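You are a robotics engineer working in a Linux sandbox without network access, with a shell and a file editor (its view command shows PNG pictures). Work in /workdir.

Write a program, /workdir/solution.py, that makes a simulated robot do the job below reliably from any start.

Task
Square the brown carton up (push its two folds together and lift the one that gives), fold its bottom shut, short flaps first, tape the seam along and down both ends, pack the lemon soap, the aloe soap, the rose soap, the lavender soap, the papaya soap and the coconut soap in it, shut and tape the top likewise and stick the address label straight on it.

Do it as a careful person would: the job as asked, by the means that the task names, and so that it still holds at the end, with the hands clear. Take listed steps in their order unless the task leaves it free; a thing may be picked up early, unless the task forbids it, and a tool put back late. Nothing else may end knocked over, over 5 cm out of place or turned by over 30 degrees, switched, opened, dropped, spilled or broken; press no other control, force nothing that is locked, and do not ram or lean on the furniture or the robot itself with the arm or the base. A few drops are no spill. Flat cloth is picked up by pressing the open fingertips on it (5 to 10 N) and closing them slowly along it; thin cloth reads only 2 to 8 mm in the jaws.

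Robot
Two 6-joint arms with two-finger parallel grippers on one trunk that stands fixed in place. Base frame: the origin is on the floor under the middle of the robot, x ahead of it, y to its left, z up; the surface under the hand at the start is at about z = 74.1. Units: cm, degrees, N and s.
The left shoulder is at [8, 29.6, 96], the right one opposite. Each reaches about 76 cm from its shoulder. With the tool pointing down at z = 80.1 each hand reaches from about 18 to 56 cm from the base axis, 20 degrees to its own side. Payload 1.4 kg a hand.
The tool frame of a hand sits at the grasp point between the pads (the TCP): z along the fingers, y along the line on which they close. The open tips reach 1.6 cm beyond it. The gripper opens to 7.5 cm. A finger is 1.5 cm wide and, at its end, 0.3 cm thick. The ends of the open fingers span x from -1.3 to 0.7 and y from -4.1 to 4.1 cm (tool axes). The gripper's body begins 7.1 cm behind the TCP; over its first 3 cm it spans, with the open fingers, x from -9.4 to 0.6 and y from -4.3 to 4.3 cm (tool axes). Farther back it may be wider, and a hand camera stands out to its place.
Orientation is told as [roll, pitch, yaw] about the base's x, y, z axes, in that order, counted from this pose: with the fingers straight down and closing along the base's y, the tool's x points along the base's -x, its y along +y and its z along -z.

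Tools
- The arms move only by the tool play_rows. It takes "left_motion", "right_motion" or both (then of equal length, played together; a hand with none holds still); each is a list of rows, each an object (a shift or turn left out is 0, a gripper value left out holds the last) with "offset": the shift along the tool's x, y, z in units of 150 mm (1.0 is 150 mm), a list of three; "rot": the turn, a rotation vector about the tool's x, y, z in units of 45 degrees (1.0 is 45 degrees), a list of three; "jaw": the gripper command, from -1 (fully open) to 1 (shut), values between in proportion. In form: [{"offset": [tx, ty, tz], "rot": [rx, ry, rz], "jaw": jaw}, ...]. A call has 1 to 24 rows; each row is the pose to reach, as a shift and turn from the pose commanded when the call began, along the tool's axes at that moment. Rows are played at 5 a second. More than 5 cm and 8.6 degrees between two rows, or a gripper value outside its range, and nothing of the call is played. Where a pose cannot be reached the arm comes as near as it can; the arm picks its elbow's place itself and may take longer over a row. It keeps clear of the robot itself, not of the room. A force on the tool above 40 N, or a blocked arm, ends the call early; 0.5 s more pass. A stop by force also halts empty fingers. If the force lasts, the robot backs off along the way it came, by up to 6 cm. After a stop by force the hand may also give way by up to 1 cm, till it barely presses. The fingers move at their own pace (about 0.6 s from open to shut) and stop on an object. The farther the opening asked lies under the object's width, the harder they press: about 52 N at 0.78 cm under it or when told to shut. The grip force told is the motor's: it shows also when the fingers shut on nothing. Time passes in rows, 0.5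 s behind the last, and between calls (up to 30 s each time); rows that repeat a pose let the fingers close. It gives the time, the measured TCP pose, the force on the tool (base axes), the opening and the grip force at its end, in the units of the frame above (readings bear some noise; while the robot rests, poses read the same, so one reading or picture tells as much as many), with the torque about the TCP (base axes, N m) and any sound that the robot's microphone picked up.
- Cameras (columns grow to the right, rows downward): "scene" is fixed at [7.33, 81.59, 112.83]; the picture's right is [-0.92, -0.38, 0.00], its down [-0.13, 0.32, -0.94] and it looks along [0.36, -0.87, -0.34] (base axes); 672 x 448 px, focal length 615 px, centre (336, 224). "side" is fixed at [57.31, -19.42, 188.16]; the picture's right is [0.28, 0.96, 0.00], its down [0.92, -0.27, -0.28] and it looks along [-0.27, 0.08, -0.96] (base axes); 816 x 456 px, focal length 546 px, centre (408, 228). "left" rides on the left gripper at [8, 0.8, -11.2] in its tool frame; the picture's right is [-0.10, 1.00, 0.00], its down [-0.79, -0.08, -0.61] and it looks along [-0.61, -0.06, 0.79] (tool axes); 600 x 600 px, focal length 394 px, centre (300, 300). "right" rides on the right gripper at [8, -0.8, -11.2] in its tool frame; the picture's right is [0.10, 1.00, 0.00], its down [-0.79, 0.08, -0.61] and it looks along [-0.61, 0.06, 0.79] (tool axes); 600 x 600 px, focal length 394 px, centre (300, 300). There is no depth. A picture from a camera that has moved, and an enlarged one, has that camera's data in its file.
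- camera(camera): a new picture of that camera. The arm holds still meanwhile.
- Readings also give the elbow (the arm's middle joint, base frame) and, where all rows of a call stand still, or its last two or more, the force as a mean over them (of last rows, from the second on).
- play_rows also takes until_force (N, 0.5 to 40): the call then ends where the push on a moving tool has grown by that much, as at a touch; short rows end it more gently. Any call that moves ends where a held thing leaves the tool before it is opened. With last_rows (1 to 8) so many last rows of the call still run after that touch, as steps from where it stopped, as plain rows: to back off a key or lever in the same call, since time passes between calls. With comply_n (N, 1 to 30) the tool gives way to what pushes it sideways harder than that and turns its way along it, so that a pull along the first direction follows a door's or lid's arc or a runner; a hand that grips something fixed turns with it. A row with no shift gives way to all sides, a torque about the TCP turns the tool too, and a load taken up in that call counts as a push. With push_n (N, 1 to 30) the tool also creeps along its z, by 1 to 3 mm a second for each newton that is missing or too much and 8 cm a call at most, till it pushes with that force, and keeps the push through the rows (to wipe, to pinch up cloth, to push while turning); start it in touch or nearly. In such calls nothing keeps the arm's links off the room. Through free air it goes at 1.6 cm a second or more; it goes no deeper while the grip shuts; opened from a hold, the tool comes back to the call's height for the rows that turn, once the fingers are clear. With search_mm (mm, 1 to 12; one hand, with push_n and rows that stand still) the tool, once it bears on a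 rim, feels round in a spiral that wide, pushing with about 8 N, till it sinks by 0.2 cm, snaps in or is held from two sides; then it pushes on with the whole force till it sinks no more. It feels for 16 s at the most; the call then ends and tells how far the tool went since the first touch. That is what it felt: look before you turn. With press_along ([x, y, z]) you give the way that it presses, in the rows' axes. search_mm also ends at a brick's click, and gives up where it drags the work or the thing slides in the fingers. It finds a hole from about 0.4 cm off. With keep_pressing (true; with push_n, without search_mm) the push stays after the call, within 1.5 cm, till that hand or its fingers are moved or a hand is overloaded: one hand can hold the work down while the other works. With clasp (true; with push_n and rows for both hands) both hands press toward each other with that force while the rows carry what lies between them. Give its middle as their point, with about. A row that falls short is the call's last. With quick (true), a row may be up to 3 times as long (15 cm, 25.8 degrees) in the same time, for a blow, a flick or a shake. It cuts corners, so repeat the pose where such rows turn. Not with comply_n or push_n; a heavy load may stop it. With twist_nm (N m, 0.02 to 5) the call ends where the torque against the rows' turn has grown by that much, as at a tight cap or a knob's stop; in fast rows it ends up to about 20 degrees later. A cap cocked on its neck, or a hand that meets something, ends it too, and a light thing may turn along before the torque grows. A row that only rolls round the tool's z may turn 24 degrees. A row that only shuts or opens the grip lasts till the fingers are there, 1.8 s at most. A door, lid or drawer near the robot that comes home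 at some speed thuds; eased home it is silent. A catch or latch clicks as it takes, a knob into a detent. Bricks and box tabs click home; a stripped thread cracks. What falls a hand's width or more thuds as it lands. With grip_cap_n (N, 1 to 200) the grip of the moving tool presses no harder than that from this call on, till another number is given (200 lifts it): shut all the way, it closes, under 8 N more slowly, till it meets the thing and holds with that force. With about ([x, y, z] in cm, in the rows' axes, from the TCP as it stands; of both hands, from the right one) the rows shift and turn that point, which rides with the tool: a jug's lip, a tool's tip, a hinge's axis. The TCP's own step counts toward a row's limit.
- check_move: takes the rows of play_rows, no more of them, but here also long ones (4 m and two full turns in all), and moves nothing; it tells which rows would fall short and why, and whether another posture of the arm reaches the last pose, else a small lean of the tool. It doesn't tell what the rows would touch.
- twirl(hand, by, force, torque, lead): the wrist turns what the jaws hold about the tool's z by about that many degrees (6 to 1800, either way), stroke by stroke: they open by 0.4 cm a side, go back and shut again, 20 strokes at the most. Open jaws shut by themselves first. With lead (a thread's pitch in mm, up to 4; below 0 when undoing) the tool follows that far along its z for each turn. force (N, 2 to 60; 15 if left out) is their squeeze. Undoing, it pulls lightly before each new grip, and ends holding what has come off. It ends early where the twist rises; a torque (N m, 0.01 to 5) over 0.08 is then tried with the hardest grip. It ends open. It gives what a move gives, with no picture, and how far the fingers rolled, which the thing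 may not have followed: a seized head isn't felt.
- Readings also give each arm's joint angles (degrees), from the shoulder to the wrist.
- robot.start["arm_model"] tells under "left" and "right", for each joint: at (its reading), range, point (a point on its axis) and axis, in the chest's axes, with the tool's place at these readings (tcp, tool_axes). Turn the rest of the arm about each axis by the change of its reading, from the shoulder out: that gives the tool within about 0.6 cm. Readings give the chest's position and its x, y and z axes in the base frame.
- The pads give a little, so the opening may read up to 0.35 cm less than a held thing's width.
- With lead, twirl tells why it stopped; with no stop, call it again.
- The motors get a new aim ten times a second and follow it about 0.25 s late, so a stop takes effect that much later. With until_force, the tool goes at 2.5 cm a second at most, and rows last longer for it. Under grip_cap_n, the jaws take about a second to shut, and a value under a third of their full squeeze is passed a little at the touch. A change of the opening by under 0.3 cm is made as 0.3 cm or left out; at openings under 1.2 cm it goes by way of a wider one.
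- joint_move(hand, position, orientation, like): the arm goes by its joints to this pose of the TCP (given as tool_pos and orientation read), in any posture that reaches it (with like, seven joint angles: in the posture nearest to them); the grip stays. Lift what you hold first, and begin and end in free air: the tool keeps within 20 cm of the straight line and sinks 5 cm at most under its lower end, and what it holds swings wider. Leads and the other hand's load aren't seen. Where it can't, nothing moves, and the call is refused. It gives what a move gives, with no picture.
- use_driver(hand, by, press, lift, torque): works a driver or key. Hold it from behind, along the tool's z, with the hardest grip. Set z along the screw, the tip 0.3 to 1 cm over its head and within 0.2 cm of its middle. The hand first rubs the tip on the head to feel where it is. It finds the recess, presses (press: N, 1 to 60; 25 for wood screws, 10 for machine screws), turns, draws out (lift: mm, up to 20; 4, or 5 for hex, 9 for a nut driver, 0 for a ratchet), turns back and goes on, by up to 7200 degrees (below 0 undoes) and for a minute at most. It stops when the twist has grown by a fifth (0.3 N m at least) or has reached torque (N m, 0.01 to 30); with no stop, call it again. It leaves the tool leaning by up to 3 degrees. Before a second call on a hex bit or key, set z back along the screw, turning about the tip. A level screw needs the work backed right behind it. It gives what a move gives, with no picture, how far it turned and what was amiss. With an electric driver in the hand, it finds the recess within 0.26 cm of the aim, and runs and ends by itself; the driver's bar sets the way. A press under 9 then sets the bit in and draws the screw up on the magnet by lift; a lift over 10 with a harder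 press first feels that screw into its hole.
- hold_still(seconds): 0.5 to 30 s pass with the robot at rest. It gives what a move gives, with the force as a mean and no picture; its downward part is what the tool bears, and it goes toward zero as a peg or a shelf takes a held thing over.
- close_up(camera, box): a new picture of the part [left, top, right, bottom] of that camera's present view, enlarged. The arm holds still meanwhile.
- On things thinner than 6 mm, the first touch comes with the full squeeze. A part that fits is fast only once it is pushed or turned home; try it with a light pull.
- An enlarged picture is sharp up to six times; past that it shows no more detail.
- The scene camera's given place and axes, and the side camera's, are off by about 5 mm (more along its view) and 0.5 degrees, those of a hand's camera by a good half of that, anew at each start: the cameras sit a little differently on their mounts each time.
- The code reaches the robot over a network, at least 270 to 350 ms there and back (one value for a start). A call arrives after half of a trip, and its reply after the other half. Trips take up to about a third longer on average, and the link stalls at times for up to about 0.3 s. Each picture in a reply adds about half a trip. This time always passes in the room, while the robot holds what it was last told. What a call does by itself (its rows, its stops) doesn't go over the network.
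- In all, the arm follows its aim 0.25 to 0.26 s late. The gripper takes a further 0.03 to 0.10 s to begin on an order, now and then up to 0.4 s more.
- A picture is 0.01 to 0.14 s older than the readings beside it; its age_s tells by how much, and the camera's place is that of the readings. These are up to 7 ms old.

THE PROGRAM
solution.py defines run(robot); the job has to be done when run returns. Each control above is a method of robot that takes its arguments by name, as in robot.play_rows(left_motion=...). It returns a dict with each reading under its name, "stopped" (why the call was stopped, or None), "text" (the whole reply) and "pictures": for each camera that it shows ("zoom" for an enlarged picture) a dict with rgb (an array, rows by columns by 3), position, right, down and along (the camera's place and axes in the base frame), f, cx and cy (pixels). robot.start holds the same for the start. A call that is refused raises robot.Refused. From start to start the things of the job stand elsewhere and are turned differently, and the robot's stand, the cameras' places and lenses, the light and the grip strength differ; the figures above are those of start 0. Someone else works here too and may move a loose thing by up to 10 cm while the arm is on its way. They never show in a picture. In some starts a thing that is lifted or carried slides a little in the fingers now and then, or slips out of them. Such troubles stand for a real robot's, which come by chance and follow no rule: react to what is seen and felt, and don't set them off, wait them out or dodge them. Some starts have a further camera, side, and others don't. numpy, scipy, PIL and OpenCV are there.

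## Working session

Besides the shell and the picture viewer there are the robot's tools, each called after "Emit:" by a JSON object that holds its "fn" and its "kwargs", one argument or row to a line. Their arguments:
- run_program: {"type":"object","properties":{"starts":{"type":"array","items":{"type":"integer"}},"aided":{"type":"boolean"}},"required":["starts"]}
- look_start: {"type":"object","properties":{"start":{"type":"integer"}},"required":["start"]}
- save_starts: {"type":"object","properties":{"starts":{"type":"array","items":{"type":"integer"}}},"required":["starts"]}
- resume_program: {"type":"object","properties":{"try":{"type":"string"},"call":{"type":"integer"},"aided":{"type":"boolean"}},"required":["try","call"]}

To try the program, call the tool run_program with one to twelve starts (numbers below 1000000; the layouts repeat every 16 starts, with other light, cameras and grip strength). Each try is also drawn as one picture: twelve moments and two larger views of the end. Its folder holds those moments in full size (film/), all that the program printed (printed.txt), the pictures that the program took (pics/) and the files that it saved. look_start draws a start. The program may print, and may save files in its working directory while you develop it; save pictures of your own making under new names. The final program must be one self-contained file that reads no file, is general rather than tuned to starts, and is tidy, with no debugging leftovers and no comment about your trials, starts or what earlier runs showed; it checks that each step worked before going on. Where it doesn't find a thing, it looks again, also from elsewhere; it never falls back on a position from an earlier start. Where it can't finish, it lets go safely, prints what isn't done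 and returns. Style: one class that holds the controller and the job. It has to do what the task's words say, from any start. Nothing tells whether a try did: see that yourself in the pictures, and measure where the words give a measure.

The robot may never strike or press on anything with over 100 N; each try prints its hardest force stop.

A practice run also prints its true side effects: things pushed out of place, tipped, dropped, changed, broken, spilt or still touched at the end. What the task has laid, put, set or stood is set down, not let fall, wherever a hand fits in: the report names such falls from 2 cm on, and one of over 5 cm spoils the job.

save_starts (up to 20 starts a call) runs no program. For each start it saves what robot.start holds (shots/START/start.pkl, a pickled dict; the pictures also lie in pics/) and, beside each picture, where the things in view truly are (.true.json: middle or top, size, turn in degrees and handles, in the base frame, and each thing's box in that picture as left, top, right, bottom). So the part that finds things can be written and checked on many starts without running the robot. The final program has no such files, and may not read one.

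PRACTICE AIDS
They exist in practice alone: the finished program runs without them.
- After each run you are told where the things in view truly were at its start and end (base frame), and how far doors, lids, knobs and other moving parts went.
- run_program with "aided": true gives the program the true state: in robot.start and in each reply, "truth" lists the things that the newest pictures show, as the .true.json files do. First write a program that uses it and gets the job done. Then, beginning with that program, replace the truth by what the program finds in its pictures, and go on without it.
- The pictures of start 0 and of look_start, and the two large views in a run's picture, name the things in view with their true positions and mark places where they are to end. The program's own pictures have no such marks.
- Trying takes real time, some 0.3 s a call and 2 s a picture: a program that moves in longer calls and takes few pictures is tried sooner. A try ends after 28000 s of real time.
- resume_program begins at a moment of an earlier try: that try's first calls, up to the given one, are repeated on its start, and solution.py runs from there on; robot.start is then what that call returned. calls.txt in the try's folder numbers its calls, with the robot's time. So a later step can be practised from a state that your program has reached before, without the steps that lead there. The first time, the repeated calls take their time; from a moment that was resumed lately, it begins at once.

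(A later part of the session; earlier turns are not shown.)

```bash
cd /workdir && cat src/g_*.py src/h_*.py
```

```text
    # Squaring up

    def free_spot(self, wish, pointing_at, reach=60):
        """A frame on the table, near a wished x and y and in the left arm's reach, where the carton has room with its length toward a point."""
        outline = vec(*np.meshgrid(np.linspace(-11.5, 11.5, 5), np.linspace(-8.5, 8.5, 3)), 0.6).reshape(-1, 3)

        def spot(x, y):
            return level(x, y, self.table, atan2d(pointing_at[1] - y, pointing_at[0] - x))

        def cost(x, y):
            points = apply(spot(x, y), outline)
            crowding = np.maximum(3 - block_gaps(points, self.room()), 0).max(-1)
            overhang = np.maximum(-2.5 - apply(inverse(self.frame("table edge")), points)[..., 0], 0).max(-1)
            return crowding**2 + overhang**2 + ((norm(vec(x, y) - wish) / 5)**2 + np.maximum(np.hypot(x - 6, y - 30) - reach, 0)**2)[:, 0]

        return spot(*search(cost, [(25, 55), (-30, 20)])[0])

    def choose_station(self):
        """Where the carton is to stand for the work on it. For taping, its seam has to point ahead of the left shoulder."""
        self.station = self.free_spot((40, -9.5), (11, 24))
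        self.packing_spot = self.free_spot((34, 0), (6, 30), 41.5)

    def rolled(self, angle, spot, count=10):
        """The carton's poses as it is rolled about its length, on the table, and brought to a spot."""
        first, swivel = self.bulk_middle(self.carton), wrap(heading(spot) - heading(self.carton), 180)
        return np.array([self.on_table(mix(first, place(spot), share), turn(z=swivel * share) @ self.carton @ turn(x=angle * share))
                         for share in np.linspace(0, 1, count)])

    def make_room(self):
        """Two fingertips slide the flat carton away from the trunk, if it lies too near to be opened and taken."""
        middle = self.ground() @ shift(y=-WIDTH / 2)
        outline = vec(*np.meshgrid(np.linspace(-13, 13, 7), np.linspace(-19.5, 19.5, 7)), 0.6).reshape(-1, 3)

        def cost(x, y, yaw):
            points = apply(level(x, y, self.table, yaw), outline)
            crowding = np.maximum(3 - block_gaps(points, self.room()), 0).max(-1)
            return 4 * crowding**2 + ((vec(x - 45, y - place(self.station)[1], yaw + 8)[:, 0] / vec(4, 12, 15))**2).sum(-1)

        x, y, _ = place(middle)
        (far, y, yaw), _ = search(cost, [(x, x + 15), (y - 6, y + 6), (-20, 20)])
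        self.log('room', vec(x, far, y, yaw))
        if min(far, 43) < x + 2.5:
            return
        goal = level(far, y, self.table, yaw)
        stances = {hand: self.plan_touch(hand, apply(np.array([middle, goal]), (0, 12 * SIDE[hand], 1.5)), -6 * Z, self.rest(OTHER[hand]))
                   for hand in SIDE}

        def tips(frame, height, force=(0, 0, 0)):
            return {hand: pressing(hand, pose(apply(frame, (0, 12 * SIDE[hand], height))) @ stances[hand], force) for hand in SIDE}

        for hand, tool in tips(middle, 4).items():
            self.travel(hand, tool)
        self.move(tips(middle, 0.8, -6 * Z), step=0.6)
        self.move(tips(goal, 0.8, vec(2, 0, -6)), step=0.8, rest=2)
        self.move({hand: shift(z=vec(0, 5)) @ self.at[hand] for hand in SIDE})
        self.carton = goal @ inverse(middle) @ self.carton
        self.look_at_carton()

    @staticmethod
    def opening_arc(shears, slide):
        """Each fingertip's place, lean and force while the lying carton opens and slides right, and how far it has slid."""
        def by(*pairs):
            return np.interp(shears, *zip(*pairs))

        slid, radius = by((50, 0), (95, slide)), by((45, WIDTH), (90, WIDTH - 2.5))
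        force = by((15, 24), (35, 9), (50, 5), (90, 3.5), (115, 5))
        left = vec(0, LENGTH / 2 + by((60, 0.35), (115, 1.2)) - slid, by((35, 0), (50, 1.2)))
        right = vec(0, -LENGTH / 2 - 0.5 - slid - radius * cosd(shears), radius * sind(shears) + by((60, -0.7), (120, 0.6)))
        return {"left": (left, by((70, -28), (112, -52)), vec(0, -force, by((20, -6), (45, 0)))),
                "right": (right, by((25, -8), (90, 22)), vec(0, force, by((90, 0), (115, -3))))}, slid

    def open_tube(self):
        """Pushes the carton's two folds together and lifts the right one. If it gives, the walls are bent past square."""
        if self.shear < 10:
            self.make_room()
        ground, leans = self.ground(), {}
        slide = np.clip(place(ground)[1] - place(self.station)[1] + 2, 6, 12)
        self.opening.update(left=0, right=0)

        def tip(hand, point, sideways, force=(0, 0, 0), lean=None):
            tool = ground @ pose(point, turn(x=sideways)) @ fingertip((0, 0, 0), leans[hand] if lean is None else lean, 0, 0)
            return pressing(hand, tool, force @ ground[:3, :3].T) if np.any(force) else tool

        def follow(first, last):
            arc = self.opening_arc(np.linspace(first, last, int(abs(last - first) / 5) + 2), slide)[0]
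            self.move({hand: tip(hand, *arc[hand]) for hand in SIDE}, step=1.5)

        shears = np.linspace(2, 112, 8)
        arc, slid = self.opening_arc(shears, slide)
        panels = list(carton_blocks(lying(ground @ shift(y=-slid), shears), shears, self.flaps).values())
        for hand in SIDE:
            (leans[hand],), risk = search(lambda lean: np.abs(lean[:, 0] - 10) / 20 + self.risk(
                hand, tip(hand, *arc[hand][:2], lean=lean), ROBOT_BLOCKS, self.room() + panels, self.rest(OTHER[hand]), 1), [(-15, 35)], 40, 3)
            self.log('arc', hand, round(leans[hand]), round(risk, 1))
        folds = {"left": (LENGTH / 2 + 0.3, -28, 6), "right": (-LENGTH / 2 - WIDTH - 0.3, -8, 2)}

        def at_folds(gap, height, squeeze=0, lean_on=0):
            return {hand: tip(hand, (0, y + gap * SIDE[hand], height), sideways, vec(0, -squeeze * SIDE[hand], -lean_on * down))
                    for hand, (y, sideways, down) in folds.items()}

        for hand, tool in at_folds(1.4, 10).items():
            self.travel(hand, tool)
        self.check_carton(SIDE)
        ground = self.ground()
        self.move(at_folds(1.4, 2.5))
        self.move(at_folds(1.1, -0.3, 0, 0.8), step=0.5)
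        ground = ground @ shift(y=apply(inverse(ground) @ self.at["left"], TIP)[1] - folds["left"][0])
        for squeeze in (3, 8, 15, 24) if self.shear < 10 else (3,):
            self.move(at_folds(0, 0, squeeze, 1), step=0.8, bend=3)
            self.log('squeeze', squeeze, *[apply(inverse(ground) @ self.at[hand], TIP) - vec(0, folds[hand][0], 0) for hand in SIDE])
            if squeeze > 3 and any(apart(tool, self.at[hand])[0] > 2.8 for hand, tool in at_folds(0, 0).items()):
                raise RuntimeError("a finger has slipped off its fold")
        if self.shear < 10:
            self.move({"right": tip("right", (0, folds["right"][0], 3), vec(-12, 10, -8), 24 * Y)}, step=0.8, bend=2.5)
            self.shot('scene', tag='pop')
        follow(12 if self.shear < 10 else 30, 45)
        gave = 2.2 < self.resisted("right", ground[:3, 1]) < 8.7
        self.log('gave', self.resisted("right", ground[:3, 1]), self.resisted("left", -ground[:3, 1]))
        if gave:
            follow(50, 112)
            self.shot('scene', tag='held')
            self.wait(4)
            ground, slide, self.shear = ground @ shift(y=-slide), 0, 58.0
            self.carton = lying(ground, self.shear)
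            follow(105, 70)
        arc = self.opening_arc(60 if gave else 45, 0)[0]
        self.move({hand: tip(hand, point + vec(0, vec(2, 3, 3) * SIDE[hand], vec(1, 2, 8)), sideways)
                   for hand, (point, sideways, _) in arc.items()}, step=1.5)

    def stand_up(self):
        """The left hand takes the lying carton by its uppermost bottom flap and stands it on its top flaps."""
        cartons = self.rolled(90, self.station, 13)
        cartons = shift(z=np.interp(range(13), [0, 2, 10, 12], [0, 1.5, 1.5, 0])) @ cartons
        share = np.linspace(0, 1, 13)

        def way(along, lean, flip, slant):
            bends = mix(slant, np.maximum(0.55 * slant - 10, 0), share)
            tools = cartons @ flap_frame(BACK, BOTTOM, -bends, self.shear) @ pinch(along, lean, flip)
            edgewise = cartons[0] @ flap_frame(BACK, BOTTOM, 0, self.shear) @ pinch(along, lean, flip) @ shift(z=vec(-6, 0))
            return pose(apply(edgewise, TIP), tools[..., :1, :, :]) @ pose(-TIP), tools

        def cost(*values):
            entry, tools = way(*values)
            self.opening["left"] = 6
            risk = self.risk("left", entry, self.room(), self.panels(), self.rest("right"), 1.5)
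            self.opening["left"] = 0
            risk += self.risk("left", tools[:, ::3], self.room(), panels, self.rest("right"))
            return risk + ((vec(*values)[:, 0] / vec(8, 60, 99, 25))**2).sum(-1)

        panels = [part for name, part in carton_blocks(cartons[::3], self.shear, self.flaps).items() if name != (BOTTOM, BACK)]
        values, risk = search(cost, [(-8, 8), (-70, 70), (-1, 1), (0, 45)])
        self.log('stand', values, round(risk, 1))
        entry, tools = way(*values)
        self.travel("right", self.rest("right"))
        self.travel("left", entry[0], 6)
        self.check_carton(["left"])
        self.steer({"left": entry})
        self.opening["left"] = 0
        self.move({"left": tools[0]}, step=0.6, rest=3)
        self.shot('scene', tag='grip')
        if not self.holds("left", BOARD):
            raise RuntimeError("the fingers missed the flap")
        self.carton, self.doubts = cartons[-1], [self.carton]
        self.move({"left": tools[:11]})
        self.move({"left": tools[11:]}, step=0.8)
        self.shot('scene', tag='stands')
        if not self.holds("left", BOARD):
            raise RuntimeError("the flap has slipped out of the fingers")
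        self.doubts = []
        self.square_walls()

    def square_walls(self):
        """Both hands hold the standing carton by its flaps and shear it so far past square that it springs back to it."""
        if not self.holds("left", BOARD):
            grasp = self.plan_pinch("left", BACK, self.carton, np.array([self.shear, 90, 135]), np.zeros(3))
            self.take_flap("left", BACK, grasp)
        self.look_at_carton(["right"], (6, 6, 0, 20, 20, 60))
        beyond = 142 if self.shear < 90 else 90 - 2.5 * (self.shear - 90)
        shears = np.r_[np.linspace(self.shear, beyond, 13), np.linspace(beyond, 90, 7)]
        goal = self.rolled(0, self.station)[-1]
        cartons = np.array([blend(self.carton, goal, min(step / 8, 1)) for step in range(len(shears))])

        def frames(wall):
            return cartons @ flap_frame(wall, BOTTOM, mix(self.flaps[BOTTOM, wall], 0, np.arange(len(shears)) / 3), shears)

        ways = {"left": frames(BACK) @ inverse(frames(BACK)[0]) @ self.at["left"]}
        grasp = self.plan_pinch("right", RIGHT, cartons[::4], shears[::4], 0 * shears[::4], ways["left"][::4])
        self.take_flap("right", RIGHT, grasp)
        ways["right"] = frames(RIGHT) @ grasp
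        self.move({hand: way[:13] for hand, way in ways.items()})
        self.shot('side', tag='sheared')
        self.wait(6)
        self.move({hand: way[13:] for hand, way in ways.items()})
        self.carton, self.shear = goal, 90.0
        for hand in SIDE:
            self.leave_flap(hand)
    # Flaps

    def plan_pinch(self, hand, wall, cartons, shears, angles, other=None):
        """The best grip on an upper flap, in the flap's frame, for taking it through these states."""
        self.opening[hand] = 0
        flaps, end = self.flaps.tolist(), self.upper()
        flaps[end][wall] = angles
        panels = [part for name, part in carton_blocks(cartons, shears, flaps).items() if name != (end, wall)]
        frames = cartons @ flap_frame(wall, end, angles, shears)
        other = self.rest(OTHER[hand])[None] if other is None else other

        def cost(*values):
            return (self.risk(hand, frames @ pinch(*values), self.room(), panels, other) + np.abs(values[1][:, 0]) / 60
                    + self.risk(hand, frames[[0, -1]] @ pinch(*values) @ shift(z=-6), self.room(), other=other[[0, -1]]))

        values, risk = search(cost, [(2.5 - half_span(wall), half_span(wall) - 2.5), (-78, 78), (-1, 1)])
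        self.log('pinch', hand, wall, self.why(hand, frames @ pinch(*values), other, panels), values, round(risk, 1))
        return pinch(*values)

    def take_flap(self, hand, wall, grasp):
        tool = self.carton @ flap_frame(wall, self.upper(), self.flaps[self.upper(), wall], self.shear) @ grasp
        self.travel(hand, tool @ shift(z=-6), 4)
        self.check_carton([hand])
        self.steer({hand: tool @ shift(z=vec(-5, 0))})
        self.grip(hand, 0)
        if not self.holds(hand, BOARD):
            raise RuntimeError("the fingers missed the flap")

    def leave_flap(self, hand):
        self.aim[hand] = self.at[hand]
        self.grip(hand, 4)
        self.move({hand: self.aim[hand] @ shift(z=-6.5)})

    def drag(self, spot):
        """The left hand draws the open carton to a spot by the nearer long flap."""
        cartons, wall = self.rolled(0, spot, 4), min(LONG, key=lambda wall: place(self.carton @ wall_frame(wall))[0])
        angles = np.full(4, self.flaps[self.upper(), wall])
        grasp = self.plan_pinch("left", wall, cartons, self.shear, angles)
        self.travel("right", self.rest("right"))
        self.take_flap("left", wall, grasp)
        tools = cartons @ flap_frame(wall, self.upper(), angles, self.shear) @ grasp
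        self.move({"left": tools}, step=1.0, bend=3)
        self.settle({"left": tools[-1]}, tries=1)
        self.carton = cartons[-1]
        self.leave_flap("left")

    def start_flap(self, hand, wall):
        self.travel(OTHER[hand], self.rest(OTHER[hand]))
        self.twist_flap(hand, wall, 55)

    def twist_flap(self, hand, wall, angle):
        """Twists an upper flap inward. A push on a crease that is still stiff would only shear or shove the carton."""
        end = self.upper()
        bends = np.linspace(self.flaps[end, wall], angle, 10)
        grasp = self.plan_pinch(hand, wall, self.carton, self.shear, bends[::3], self.at[OTHER[hand]][None])
        self.take_flap(hand, wall, grasp)
        tools = self.carton @ flap_frame(wall, end, bends, self.shear) @ grasp
        self.move({hand: tools}, bend=5)
        self.settle({hand: tools[-1]}, within=0.5, tries=1)
        self.shot('scene', tag='twisted')
        self.wait(3)
        self.move({hand: tools[:4:-1]})
        self.flaps[end, wall] = 0.55 * angle
        self.leave_flap(hand)

    def share_out(self, walls):
        """Which hand takes which of two opposite walls."""
        leftward = [place(self.carton @ wall_frame(wall))[1] for wall in walls]
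        return {"right": walls[np.argmin(leftward)], "left": walls[np.argmax(leftward)]}

    def plan_fold(self, hand, end, wall, angle, alongs, other, keep_out=()):
        """How a fingertip, somewhere between two places along a flap, bends it to an angle."""
        self.opening[hand] = 0
        rest, share = self.flaps[end, wall], np.linspace(0, 1, 10)
        angles = np.r_[rest - 12, np.linspace(rest - 18, angle, 9)]
        frames = self.carton @ flap_frame(wall, end, angles, self.shear)
        faces, radius = frames[:, :3, 1], np.r_[10, np.interp(angles[1:], [45, 90], [5.6, 5.2])]
        moment = np.clip(0.07 * (angles - rest), 0, np.interp(angles, [0, 150], [1.7, 3])) * half_span(wall)
        forces = (moment / radius)[:, None] * faces
        flaps = self.flaps.tolist()
        flaps[end][wall] = np.maximum(angles, max(rest, 35))
        panels = carton_blocks(self.carton, self.shear, flaps)
        touched = [panels.pop((end, wall)), panels.pop((end, (wall + 2) % 4)), panels.pop(wall)]
        blocks = [*self.room(), *panels.values(), *keep_out]

        def way(along, *values):
            lean_x, lean_y, yaw = (mix(first, first + change, share) for first, change in zip(values[:3], values[3:]))
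            return fingertip(apply(frames, vec(along, -BOARD - 0.3, radius)), lean_x, lean_y, outward(hand, place(self.carton)) + yaw)

        def leaving(tools):
            return shift(z=3) @ tools[..., 6, :, :] @ shift(z=-3)

        def cost(*values):
            tools = way(*values)
            strained = np.maximum(6 - arm_joints(hand, np.array([pressing(hand, tools[:, -1], forces[-1]), leaving(tools)]))[1].min(0), 0)
            glancing = np.maximum(np.interp(angles, [-20, 60], [-0.65, 0.35]) - (tools[..., :3, 2] * faces).sum(-1), 0).max(-1)
            return (self.risk(hand, tools, blocks, touched, other, 1.5) + 20 * glancing + (strained / 3)**2
                    + norm(vec(*values[4:]))[:, 0] / 30 + ((vec(*values[:3])[:, 0] / vec(8, 50, 50))**2).sum(-1))

        values, risk = search(cost, [alongs] + [(-size, size) for size in (45, 45, 105, 30, 30, 15)])
        self.log('fold', hand, wall, values, round(risk, 1))
        tools = way(*values)
        return SimpleNamespace(end=end, wall=wall, angles=angles, along=values[0], tools=tools,
                               aims=pressing(hand, tools, forces), back=[*tools[:5:-1], leaving(tools)])

    def plan_pair(self, end, walls, angles, alongs, keep_out=()):
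        """How both hands bend two opposite flaps, in line with each other so that the carton stays put."""
        walls = self.share_out(walls)
        across = half_span(walls["right"] + 1)
        for_left = block(self.carton @ flap_frame(walls["right"], end, 0, self.shear), (-4, 4), (across + 1, across + 9), (0, 22))
        right = self.plan_fold("right", end, walls["right"], angles["right"], alongs, self.rest("left"), [for_left, *keep_out])
        left = self.plan_fold("left", end, walls["left"], angles["left"], (-right.along,) * 2, right.tools)
        return {"right": right, "left": left}

    def fold(self, plans, seconds):
        for hand, plan in plans.items():
            self.travel(hand, plan.tools[0])
        self.check_carton(plans)
        self.steer({hand: plan.tools[1:] for hand, plan in plans.items()}, {hand: plan.aims[1:] for hand, plan in plans.items()},
                   within=0.8, most=6)
        self.shot('scene', tag='bent')
        self.wait(seconds)
        for plan in plans.values():
            self.flaps[plan.end, plan.wall] = plan.angles[-1]

    def unfold(self, plans):
        """Lets bent flaps spring back as far as they will, and lifts the fingers off them."""
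        self.move({hand: plan.back for hand, plan in plans.items()})
        for plan in plans.values():
            self.flaps[plan.end, plan.wall] = 0.6 * plan.angles[-1]

    def crease(self, walls, angle, seconds):
        plans = self.plan_pair(self.upper(), walls, dict.fromkeys(SIDE, angle), (4 - half_span(walls[0]), half_span(walls[0]) - 4))
        self.fold(plans, seconds)
        self.unfold(plans)

    def tuck_top(self):
        """Folds the short top flaps in, and a long one over them.

        The right flap meets the soaps before it is bent enough to stay, so it is held down meanwhile.
        """
        walls = self.share_out(LONG)
        long_flap = self.carton @ flap_frame(walls["left"], TOP, 0)
        sweep = block(long_flap, (-LENGTH / 2, LENGTH / 2), (0, FLAP - 1), (0, FLAP - 1))
        away = -np.sign(apply(inverse(self.carton @ flap_frame(self.share_out(SHORT)["right"], TOP, 0)), place(long_flap))[0])
        plans = self.plan_pair(TOP, SHORT, {"left": 158, "right": 114}, sorted(away * vec(2.5, 4.5)), [sweep])
        self.fold(plans, 15)
        self.move({"right": pressing("right", plans["right"].tools[-1], -12 * Z)}, step=1)
        self.unfold({"left": plans["left"]})
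        self.shot('side', tag='short')
        self.twist_flap("left", walls["left"], 62)
        self.unfold({"right": plans["right"]})
```

```bash
cd /workdir && cat src/i_*.py src/j_*.py src/k_*.py src/l_*.py src/m_*.py
```

```text
    # Taping

    def plan_gun(self):
        """How to lay the gun on its board so that the hand can take it facing the butt, as taping needs."""
        home, board = self.frame("gun"), self.furniture["tool board"]
        around = [*self.room("gun", "tool board"), block(self.station, (-16, 12), (-13, 13), (0, 18))]
        self.opening["right"] = 5

        def laid(x, y, yaw):
            return home @ level(x, y, 0, yaw)

        def cost(x, y, yaw, lean):
            gun, lifts = laid(x, y, yaw), shift(z=vec(0, 8))
            risk = sum(self.risk("right", lifts @ tools, ROBOT_BLOCKS + self.furniture["label"], other=self.rest("left"))
                       for tools in (home @ gun_grasp(lean), gun @ gun_grasp(lean), gun @ TAPING_GRASP))
            points = np.concatenate([apply(laid(x * share, y * share, yaw * share), GUN_BALLS[:, :3]) for share in (0.5, 1)], -2)
            crowding = np.maximum(1.5 + np.tile(GUN_BALLS[:, 3], 2) - block_gaps(points, around), 0).max(-1)
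            feet = apply(gun, ROLL + vec((0, 0, -5), (3, -3, 0), -3.3))
            overhang = np.maximum(block_gaps(feet, board), 0).max(-1)
            return risk + 2 * crowding**2 + 4 * overhang**2 + ((vec(x, y, yaw, lean - 15)[:, 0] / vec(12, 15, 120, 25))**2).sum(-1)

        values, risk = search(cost, [(-8, 10), (-20, 4), (20, 110), (0, 30)])
        self.log('gun', values, round(risk, 1))
        self.gun_home, self.gun_ready, self.carrying_grasp = home, laid(*values[:3]), gun_grasp(values[3])

    def take_gun(self, grasp):
        self.pick_up("right", "gun", grasp, HANDLE_WIDTH, GUN_BALLS, GUN_WEIGHT)

    def shift_gun(self, goal):
        self.take_gun(self.carrying_grasp)
        self.set_down("right", goal)

    def seam(self):
        """A frame in the middle of the shut upper flaps' outside: x along the seam to the left, z up."""
        frame = self.carton @ turn(y=180 * (self.carton[2, 2] < 0)) @ shift(z=HALF_HEIGHT + BOARD)
        return frame @ turn(z=180 * (frame[1, 0] < 0))

    def rolling(self, track):
        """The tool's poses for a track of the roller."""
        along, up, slope = np.array(track, float).T[:3]
        return self.seam() @ shift(along, 0, up) @ turn(y=180 - slope) @ turn(x=-90) @ pose(-ROLLER) @ self.load["right"].grasp

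    def roll(self, track, holder, within=3.5):
        """Runs the roller along a track while the left hand holds the carton down. Gives what was heard."""
        self.heard = ""
        forward, upward = np.array(track, float).T[3:]
        ahead, weight = forward[:, None] * self.seam()[:3, 0], 17 - 0.6 * SOAP_WEIGHT * len(self.packed)
        self.move({"right": pressing("right", self.rolling(track), ahead + upward[:, None] * Z, apply(inverse(self.load["right"].grasp), ROLLER)),
                   "left": pressing("left", holder, -0.6 * ahead - weight * Z)}, step=0.7, bend=4)
        self.gun_log(track)
        self.check_roller(track[-1][:2], within)
        return self.heard

    def lay_tape(self, track, holder):
        if "snap" in self.roll(track, holder) or "rip" not in self.heard:
            raise RuntimeError("the tape has torn off")

    def round_edge(self, track, holder):
        """Takes the roller round an edge of the carton point by point, since the tape holds it back."""
        for point in track:
            self.roll([point], holder, 7)
            self.settle({"right": self.rolling([point])[0]}, within=0.6, most=4)
            self.gun_log([point])

    def check_roller(self, goal, within):
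        roller = apply(inverse(self.seam()) @ self.at["right"] @ inverse(self.load["right"].grasp), ROLLER)
        if norm(roller[::2] - goal) > within:
            raise RuntimeError("the roller has left its track")

    def tape(self, end):
        """Presses the long flaps shut and tapes up the right end, along the seam and down the left end."""
        self.take_gun(TAPING_GRASP)
        self.move({"right": shift(z=12) @ self.aim["right"]}, step=1.5)

        def holder():
            return self.seam() @ fingertip((4, 0, 0.5), -45, 0, 180)

        self.travel("left", shift(z=8) @ holder(), WIDE_OPEN)
        self.check_carton(["left"])
        self.settle({"left": shift(z=8) @ holder()})
        self.move({"left": [shift(z=3) @ holder(), pressing("left", holder(), -15 * Z)]}, step=1.2)
        self.flaps[end] = 90
        self.check_carton(["left"], 3)
        start = self.rolling(ONSET)[0]
        self.travel("right", shift(z=10) @ start)
        self.move({"right": start}, step=1.5)
        self.settle({"right": start})
        self.gun_log(ONSET[:1])
        if "rip" not in self.roll(ONSET, holder()):
            raise RuntimeError("the tape doesn't catch")
        self.round_edge(OVER_THE_EDGE, holder())
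        self.lay_tape(ONTO_THE_SEAM, holder())
        self.move({"left": [holder(), pose(self.seam()[:3, :3] @ (6, 0, 3)) @ holder()]})
        spot = apply(self.seam(), (7, -5.2, 0))
        holder = pose(spot) @ self.plan_touch("left", spot, 5 * self.seam()[:3, 0] - 17 * Z, self.rolling([*ALONG_THE_SEAM, *PAST_THE_EDGE, CUTS[0]]))
        self.travel("left", shift(z=3) @ holder)
        self.settle({"left": shift(z=3) @ holder})
        self.move({"left": [holder, pressing("left", holder, -12 * Z)]}, step=1)
        self.lay_tape(ALONG_THE_SEAM, holder)
        self.round_edge(PAST_THE_EDGE, holder)
        self.roll(DOWN_THE_END, holder)
        if not any("snap" in self.roll([cut], holder) for cut in CUTS):
            raise RuntimeError("the tape isn't cut")
        self.roll(LIFT_OFF[:1], holder)
        self.move({"left": [holder, shift(z=2) @ holder @ shift(z=-1.5)]}, step=1)
        self.travel("left", self.rest("left"))
        self.move({"right": self.rolling(LIFT_OFF)}, step=1.5)
        self.carry_to("right", self.gun_ready)
        self.look_at_carton()
        if self.flaps[end, LONG].min() < 72:
            raise RuntimeError("the tape doesn't hold the flaps")
        self.flaps[end] = 90
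        self.taped.append(end)
    # Turning the taped carton over

    @cached_property
    def rolling_spot(self):
        """Where the hands have the most room for rolling the carton over."""
        def risk(spot):
            cartons = np.array([self.on_table(place(spot), spot @ turn(x=angle)) for angle in range(180, 361, 45)])
            return sum(self.plan_clasp(hand, wall, quarter)[1]
                       for hand, wall in (("left", LEFT), ("right", RIGHT)) for quarter in (cartons[:3], cartons[2:]))

        return min((self.free_spot((x, y), (x, 100)) for x in (39, 42) for y in (-4, 0, 4)), key=risk)

    def plan_clasp(self, hand, wall, cartons):
        """A hand's pose on an end wall, in the carton's frame, for carrying it through these poses, and its risk."""
        self.opening[hand] = 0
        panels = list(carton_blocks(cartons, 90, self.flaps).values())
        gaps = np.r_[3, np.zeros(len(cartons) - 2), 3]

        def grasp(phase, lean, flip):
            return (wall_frame(wall) @ shift(0, -BOARD - 0.2, 1) @ turn(y=phase) @ turn(x=lean - 90)
                    @ turn(z=180 * (flip > 0)) @ pose(-TIP))

        def cost(*values):
            tools = cartons @ pose(-gaps[:, None] * wall_frame(wall)[:3, 1]) @ grasp(*values)
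            return self.risk(hand, tools, self.room() + [self.top()], panels, self.rest(OTHER[hand])) + np.abs(values[1][:, 0] - 45) / 30

        values, risk = search(cost, [(-180, 180), (15, 65), (-1, 1)])
        self.log('clasp', hand, self.why(hand, cartons @ pose(-gaps[:, None] * wall_frame(wall)[:3, 1]) @ grasp(*values), self.rest(OTHER[hand])[None], panels), values, round(risk, 1))
        return grasp(*values), risk

    def roll_over(self, angle, force=7):
        """Both hands clasp the carton by its ends, roll it about its length and set it down where both reach well."""
        cartons = self.rolled(angle, self.rolling_spot)
        cartons = np.array([cartons[0], *(shift(z=1.8) @ cartons), cartons[-1]])
        walls = self.share_out(SHORT)
        grasps = {hand: self.plan_clasp(hand, wall, cartons)[0] for hand, wall in walls.items()}
        inward = {hand: (cartons @ wall_frame(wall))[:, :3, 1] for hand, wall in walls.items()}

        def beside(index, gap):
            return {hand: pose(-gap * inward[hand][index]) @ cartons[index] @ grasps[hand] for hand in SIDE}

        for hand, tool in beside(0, 3).items():
            self.travel(hand, tool)
        self.check_carton(SIDE)
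        self.move(beside(0, 1.2))
        self.settle(beside(0, 1.2))
        aims = {hand: pressing(hand, cartons @ grasps[hand], force * inward[hand]) for hand in SIDE}
        self.move({hand: way[0] for hand, way in aims.items()}, step=0.7)
        self.carton, self.doubts = cartons[-1], [self.carton]
        self.move({hand: way[1:-1] for hand, way in aims.items()}, step=1.5, bend=4)
        self.shot('scene', tag='over')
        self.move({hand: shift(z=-0.7) @ way[-1] for hand, way in aims.items()}, step=0.7)
        self.move(beside(-1, 3), step=1)
    # Soaps

    def floor(self):
        """A frame in the middle of the upright carton's floor: x to the left."""
        return self.carton @ turn(z=180 * (self.carton[1, 0] < 0)) @ shift(z=BOARD - HALF_HEIGHT)

    def slot(self, name):
        """Where a soap belongs: two rows from the carton's right end, and one on top, all clear of the left top flap."""
        row, column = divmod(SOAPS.index(name), 2)
        first, half = (soap_shape(pose(), *self.found[soap][4:])[0][1] for soap in (SOAPS[column], name))
        along = (half[0] + 1.4, 2 * first[0] + half[0] + 3, 2 * first[0] + 1.5)[row] - LENGTH / 2
        return self.floor() @ shift(along, (half[1] + 0.8) * (2 * column - 1), half[2] + (0, 0.6, 2 * first[2])[row])

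    def plan_carry(self, name, goal, walls=()):
        """The grasp for taking a soap, the tool's pose for putting it at a goal between walls, and their risk."""
        soap, half = self.furniture[name][0]
        self.opening["left"] = 2 * half[1] + 1
        under = block(soap, (-20, 20), (-20, 20), (-9, -half[2]))
        blocks = self.room("soap board", *SOAPS) + self.panels(*((BOTTOM, wall) for wall in range(4)))

        def ends(along, lean, side, flip, pitch, roll):
            grasp = fingertip(vec(along, 0, 1.2 - half[2] + np.abs(lean) / 70 + np.abs(side) / 35), lean, 0, 0)
            tilted = shift(z=half[0] * np.abs(sind(pitch)) + half[1] * np.abs(sind(roll))) @ turn(roll, pitch)
            return soap @ turn(z=180 * (flip > 0)) @ turn(x=side) @ grasp, goal @ tilted @ turn(z=180) @ grasp

        def cost(*values):
            take, put = ends(*values)
            return (self.risk("left", np.concatenate([take, self.lifted("left", take)], 1), blocks, [under, *self.room(name)], clear=1.5)
                    + 2 * self.risk("left", put, [] if walls else blocks, walls, clear=1.2)
                    + ((vec(*values)[:, 0] / vec(4, 25, 10, 99, 12, 9))**2).sum(-1))

        values, risk = search(cost, [(1.1 - half[0], 0)] + [(-size, size) for size in (46, 20, 1, 15, 12)], 400, 8)
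        self.log('carry', name, values, round(risk, 1))
        (take,), (put,) = ends(*values[:, None])
        return inverse(self.frame(name)) @ take, put, risk

    def spare_spot(self, name):
        """A free place on the table, in easy reach, for a soap."""
        soap, half = self.furniture[name][0]
        blocks, edge = self.room(name) + self.panels(), self.frame("table edge")

        def cost(x, y):
            point = vec(x, y, self.table + 1)
            tight = np.maximum(7 - np.minimum(block_gaps(point, blocks), apply(inverse(edge), point)[..., 0]), 0)
            return (tight**2 + ((np.hypot(x - 6, y - 30) - 42) / 4)**2 + norm(point - place(soap)) / 20)[:, 0]

        spot = search(cost, [(20, 60), (5, 55)])[0]
        return level(*spot, self.table + half[2], outward("left", spot) + 180)

    def take_soap(self, name, grasp):
        self.pick_up("left", name, grasp, 2 * self.furniture[name][0][1][1], SOAP_BALLS, SOAP_WEIGHT)
        self.move({"left": self.lifted("left", self.frame(name) @ grasp)})

    def pack(self, name):
        """Puts a soap into the carton, or just nearer, if it can't be taken as the carton needs.

        The hand barely fits in, so its body passes the right flap's edge first and its camera the left one after that.
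        """
        self.travel("right", self.rest("right"))
        floor = self.floor()
        walls = [block(floor @ wall_frame(wall), (-15, 15), (-9, 0), (0, 2 * HALF_HEIGHT + FLAP - 0.5)) for wall in range(4)]
        grasp, put, risk = self.plan_carry(name, self.slot(name), walls)
        if risk > 5 + 15 * self.tried(self.pack):
            grasp, put, _ = self.plan_carry(name, self.spare_spot(name))
            self.take_soap(name, grasp)
            return self.carry_to("left", put @ inverse(grasp))
        entry = floor @ fingertip(vec(vec(0, 2, -0.6), 0, vec(23, 9.5, 7)), vec(-25, 3, 3), 0, 180)
        way = np.array([*entry[:2 + (name in SOAPS[:2])], shift(z=3.3) @ put, put])
        self.take_soap(name, grasp)
        self.travel("left", way[0])
        self.check_carton(["left"])
        try:
            self.steer({"left": way})
            if name in SOAPS[2:4]:
                way[-2:] = pose(place(way[-2:]) - 1.8 * floor[:3, 0], turn(*5 * floor[:3, 1]) @ put)
                self.move({"left": way[-1]}, step=0.6)
        except RuntimeError as trouble:
            print(f"pack: {trouble}")
            self.aim["left"] = self.at["left"]
        height = place(self.at["left"])[2]
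        if not self.lost("left") and height < place(put)[2] + min(2 * self.tried(self.pack), 3 if name in SOAPS[4:] else 4):
            self.load["left"] = NO_LOAD
            self.grip("left", self.width["left"] + 0.9)
            self.packed.append(name)
        self.move({"left": way[(place(way[1:-1])[:, 2] > height).sum()::-1]}, step=1.5)
        if name not in self.packed:
            raise RuntimeError(f"the {name} soap isn't in its place")
        self.shot('left', tag='packed')
    # The label

    def label_place(self):
        """On the near top flap, along the seam."""
        return self.seam() @ shift(3, 3.6)

    def laying(self, along, up):
        """The right tool's pose for holding the label over its place."""
        return self.label_place() @ label_grip(along, up, 32, self.label_aside)

    def take_label(self):
        """Bends up the end that sticks out of the feeder, pinches it and draws the label off."""
        def peeling(pitch, aside):
            along = vec(-4, -2, 0, 0, -3, -7, -7) + 2.3 * (1 - cosd(pitch)) * vec(0, 0, 0.8, 1, 1, 1, 1)
            up = vec(0.6, 0.3, 0.2, 0, 0.5, 5, 12) + 2.3 * sind(pitch) * vec(0, 0, 0, 1, 1, 0, 0)
            return self.frame("label") @ label_grip(along, up, pitch + vec(0, 0, 0, 0, 0, 5, 10), aside)

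        def cost(pitch, aside):
            self.label_aside = aside
            tools = np.concatenate([peeling(pitch, aside), self.laying(vec(2, 0, -4), vec(10, 1, 2))], 1)
            return self.risk("right", tools, self.room("label") + [self.top()], other=self.rest("left")) + (pitch + aside)[:, 0] / 20

        self.travel("right", self.viewpoint("right", place(self.frame("label")), 24, (-20, 0)), 3.5)
        self.check_thing("label", "right")
        values, risk = search(cost, [(22, 55), (0, 45)], 60, 4)
        self.log('label', values, round(risk, 1))
        tools, self.label_aside = peeling(*values), values[1]
        self.travel("right", tools[0])
        self.steer({"right": tools[:4]}, step=0.6)
        self.grip("right", 0)
        self.move({"right": tools[4:]}, step=0.6)
        self.take_up("right", "label", label_grip(0, 0, *values), HANGING_LABEL, 0)
        self.shot('scene', place(self.at["right"]), 12, 'label')
        self.shot('right', tag='label')

    def lay_label(self):
        """Lets the label's free end down on its place; the left hand presses it on, and the right lets go."""
        goal = self.label_place()
        self.travel("right", self.laying(2.2, 10))
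        self.load["right"] = NO_LOAD
        stance = self.plan_touch("left", apply(goal, [(9, 0, 5), (0, 0, 0), (-4, -2, 2)]), -6 * Z, self.laying(vec(2, 0, -8), vec(10, 1, 8)))

        def dab(*spots):
            for spot in spots:
                tool = pose(apply(goal, (*spot, 0))) @ stance
                self.move({"left": [shift(z=2) @ self.at["left"], shift(z=2) @ tool, pressing("left", tool, -6 * Z)]}, step=1)

        self.travel("left", pose(apply(goal, (9, 0, 5))) @ stance)
        self.check_carton(["left"])
        self.settle({"right": self.laying(2.2, 10)})
        self.shot('right', tag='label')
        self.steer({"right": self.laying(vec(2.2, 1.7, 0.6, 0), vec(8, 5, 3, 0.8))}, step=0.8)
        dab((4, 0), (0, 0))
        self.grip("right", 1.3)
        self.move({"right": self.laying(-4, 1.5)}, step=0.5)
        self.move({"right": self.laying(-4, 4)})
        self.travel("right", self.rest("right"))
        dab((-4, 2), (-4, -2), (4, -2), (4, 2))
        self.move({"left": shift(z=4) @ self.at["left"]})
        self.shot('scene', place(goal), 12, 'label')

    def stick_label(self):
        if self.load["right"] is NO_LOAD:
            self.take_label()
        self.lay_label()
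        self.look_at_carton()
        goal = self.label_place()
        self.seek("label", [self.see(hand) for hand in SIDE], (*place(goal), heading(goal)), (8, 8, 0.3, 40))
        self.labelled = True
        if abs(wrap(self.found["label"][3] - heading(goal))) > 6:
            print("The label is on, but crooked.")
    # The job

    def stands_at(self, spot, within=4):
        return np.dot(apart(self.carton, self.rolled(0, spot, 2)[-1]), (1, 0.3)) < within

    def gun_lies_at(self, spot):
        return np.dot(apart(self.frame("gun"), spot), (1, 0.15)) < 3

    def tried(self, step, again=0):
        """How often a step has been tried at this stage of the job."""
        key = step.__name__, len(self.taped), len(self.packed)
        self.tries[key] += again
        return self.tries[key]

    def next_step(self):
        """What is to be done next, as things were last seen and felt: a method and its arguments."""
        loose = [name for name in SOAPS if name not in self.packed]
        if self.upset:
            return self.recover,
        if not self.taped and self.lies():
            return self.open_tube if self.shear < 35 else self.stand_up,
        if not self.taped and self.flaps.max() < 45 and abs(self.shear - 90) > 2 + 2 * self.tried(self.square_walls):
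            return self.square_walls,
        if not self.taped:
            return self.next_to_shut(BOTTOM)
        if self.upper() == BOTTOM:
            return self.roll_over, 90 * self.stands_at(self.rolling_spot, 7)
        if loose:
            return (self.pack, loose[0]) if self.stands_at(self.packing_spot) else (self.drag, self.packing_spot)
        if TOP not in self.taped:
            return self.next_to_shut(TOP)
        if not self.gun_lies_at(self.gun_home):
            return self.shift_gun, self.gun_home
        return None if self.labelled else (self.stick_label,)

    def next_to_shut(self, end):
        short, long = self.flaps[end, SHORT], self.flaps[end, LONG]
        if not self.stands_at(self.station):
            return self.drag, self.station
        if long.max() < 22 and end == TOP:
            return self.tuck_top,
        if long.max() < 22 and short.min() < 18:
            return self.start_flap, "right", SHORT[int(short[0] >= 18)]
        if long.max() < 22 and short.min() < 86 - 3 * self.tried(self.crease):
            return self.crease, SHORT, 158, 15
        if long.min() < 22:
            return self.start_flap, "left", LONG[int(long[0] >= 22)]
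        if long.min() < 45 - 2 * self.tried(self.crease):
            return self.crease, LONG, 90, 8
        if not self.gun_lies_at(self.gun_ready):
            return self.shift_gun, self.gun_ready
        return self.tape, end

    def free_hand(self, hand):
        """Takes a hand off what it touches, and puts back what it carries."""
        load, self.aim[hand] = self.load[hand], self.at[hand]
        if self.lost(hand):
            frame = self.at[hand] @ inverse(load.grasp)
            self.found[load.name][[0, 1, 3]] = *place(frame)[:2], heading(frame)
            self.strays.add(load.name)
            self.load[hand] = load = NO_LOAD
        if load is NO_LOAD and self.opening[hand] < self.width[hand] - 0.1:
            self.grip(hand, min(self.width[hand] + 3, WIDE_OPEN))
        self.withdraw(hand)
        if load.name in ("gun", *SOAPS):
            self.carry_to(hand, self.frame(load.name))

    def recover(self):
        """Frees the hands after a mishap, and looks for what they have lost."""
        for hand in ("right", "left"):
            self.free_hand(hand)
        for name in sorted(self.strays):
            self.look_for(name)
            self.strays.remove(name)
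            if name in SOAPS and (np.abs(apply(inverse(self.carton), self.found[name][:3])) < (LENGTH / 2, WIDTH / 2, HALF_HEIGHT)).all():
                self.packed.append(name)
                del self.furniture[name]

    def attempt(self, step, *arguments):
        """Takes a step and looks at what has come of it."""
        self.log('STEP', step.__name__, *[a for a in arguments if np.size(a) < 3])
        if self.tried(step, 1) > 8:
            raise RuntimeError(f"{step.__name__} keeps failing")
        try:
            step(*arguments)
            self.look_at_carton()
            self.upset = False
        except self.troubles as trouble:
            print(f"{step.__name__}: {trouble}")
            self.log('TROUBLE', trouble)
            self.upset = True

    def work(self):
        while step := self.next_step():
            self.attempt(*step)

    def run(self):
        try:
            self.find_things(self.survey())
            self.choose_station()
            self.plan_gun()
            self.work()
        except self.troubles as trouble:
            parts = {"the bottom": BOTTOM in self.taped, **{f"the {name} soap": name in self.packed for name in SOAPS},
                     "the top": TOP in self.taped, "the label": self.labelled}
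            print(f"Stopped: {trouble}. Not done: {', '.join(part for part, done in parts.items() if not done)}.")
        for hand in ("right", "left"):
            try:
                if self.upset:
                    self.free_hand(hand)
                self.travel(hand, self.rest(hand))
            except self.troubles as trouble:
                print(f"The {hand} hand isn't back at rest: {trouble}.")


def run(robot):
    Packer(robot).run()
```

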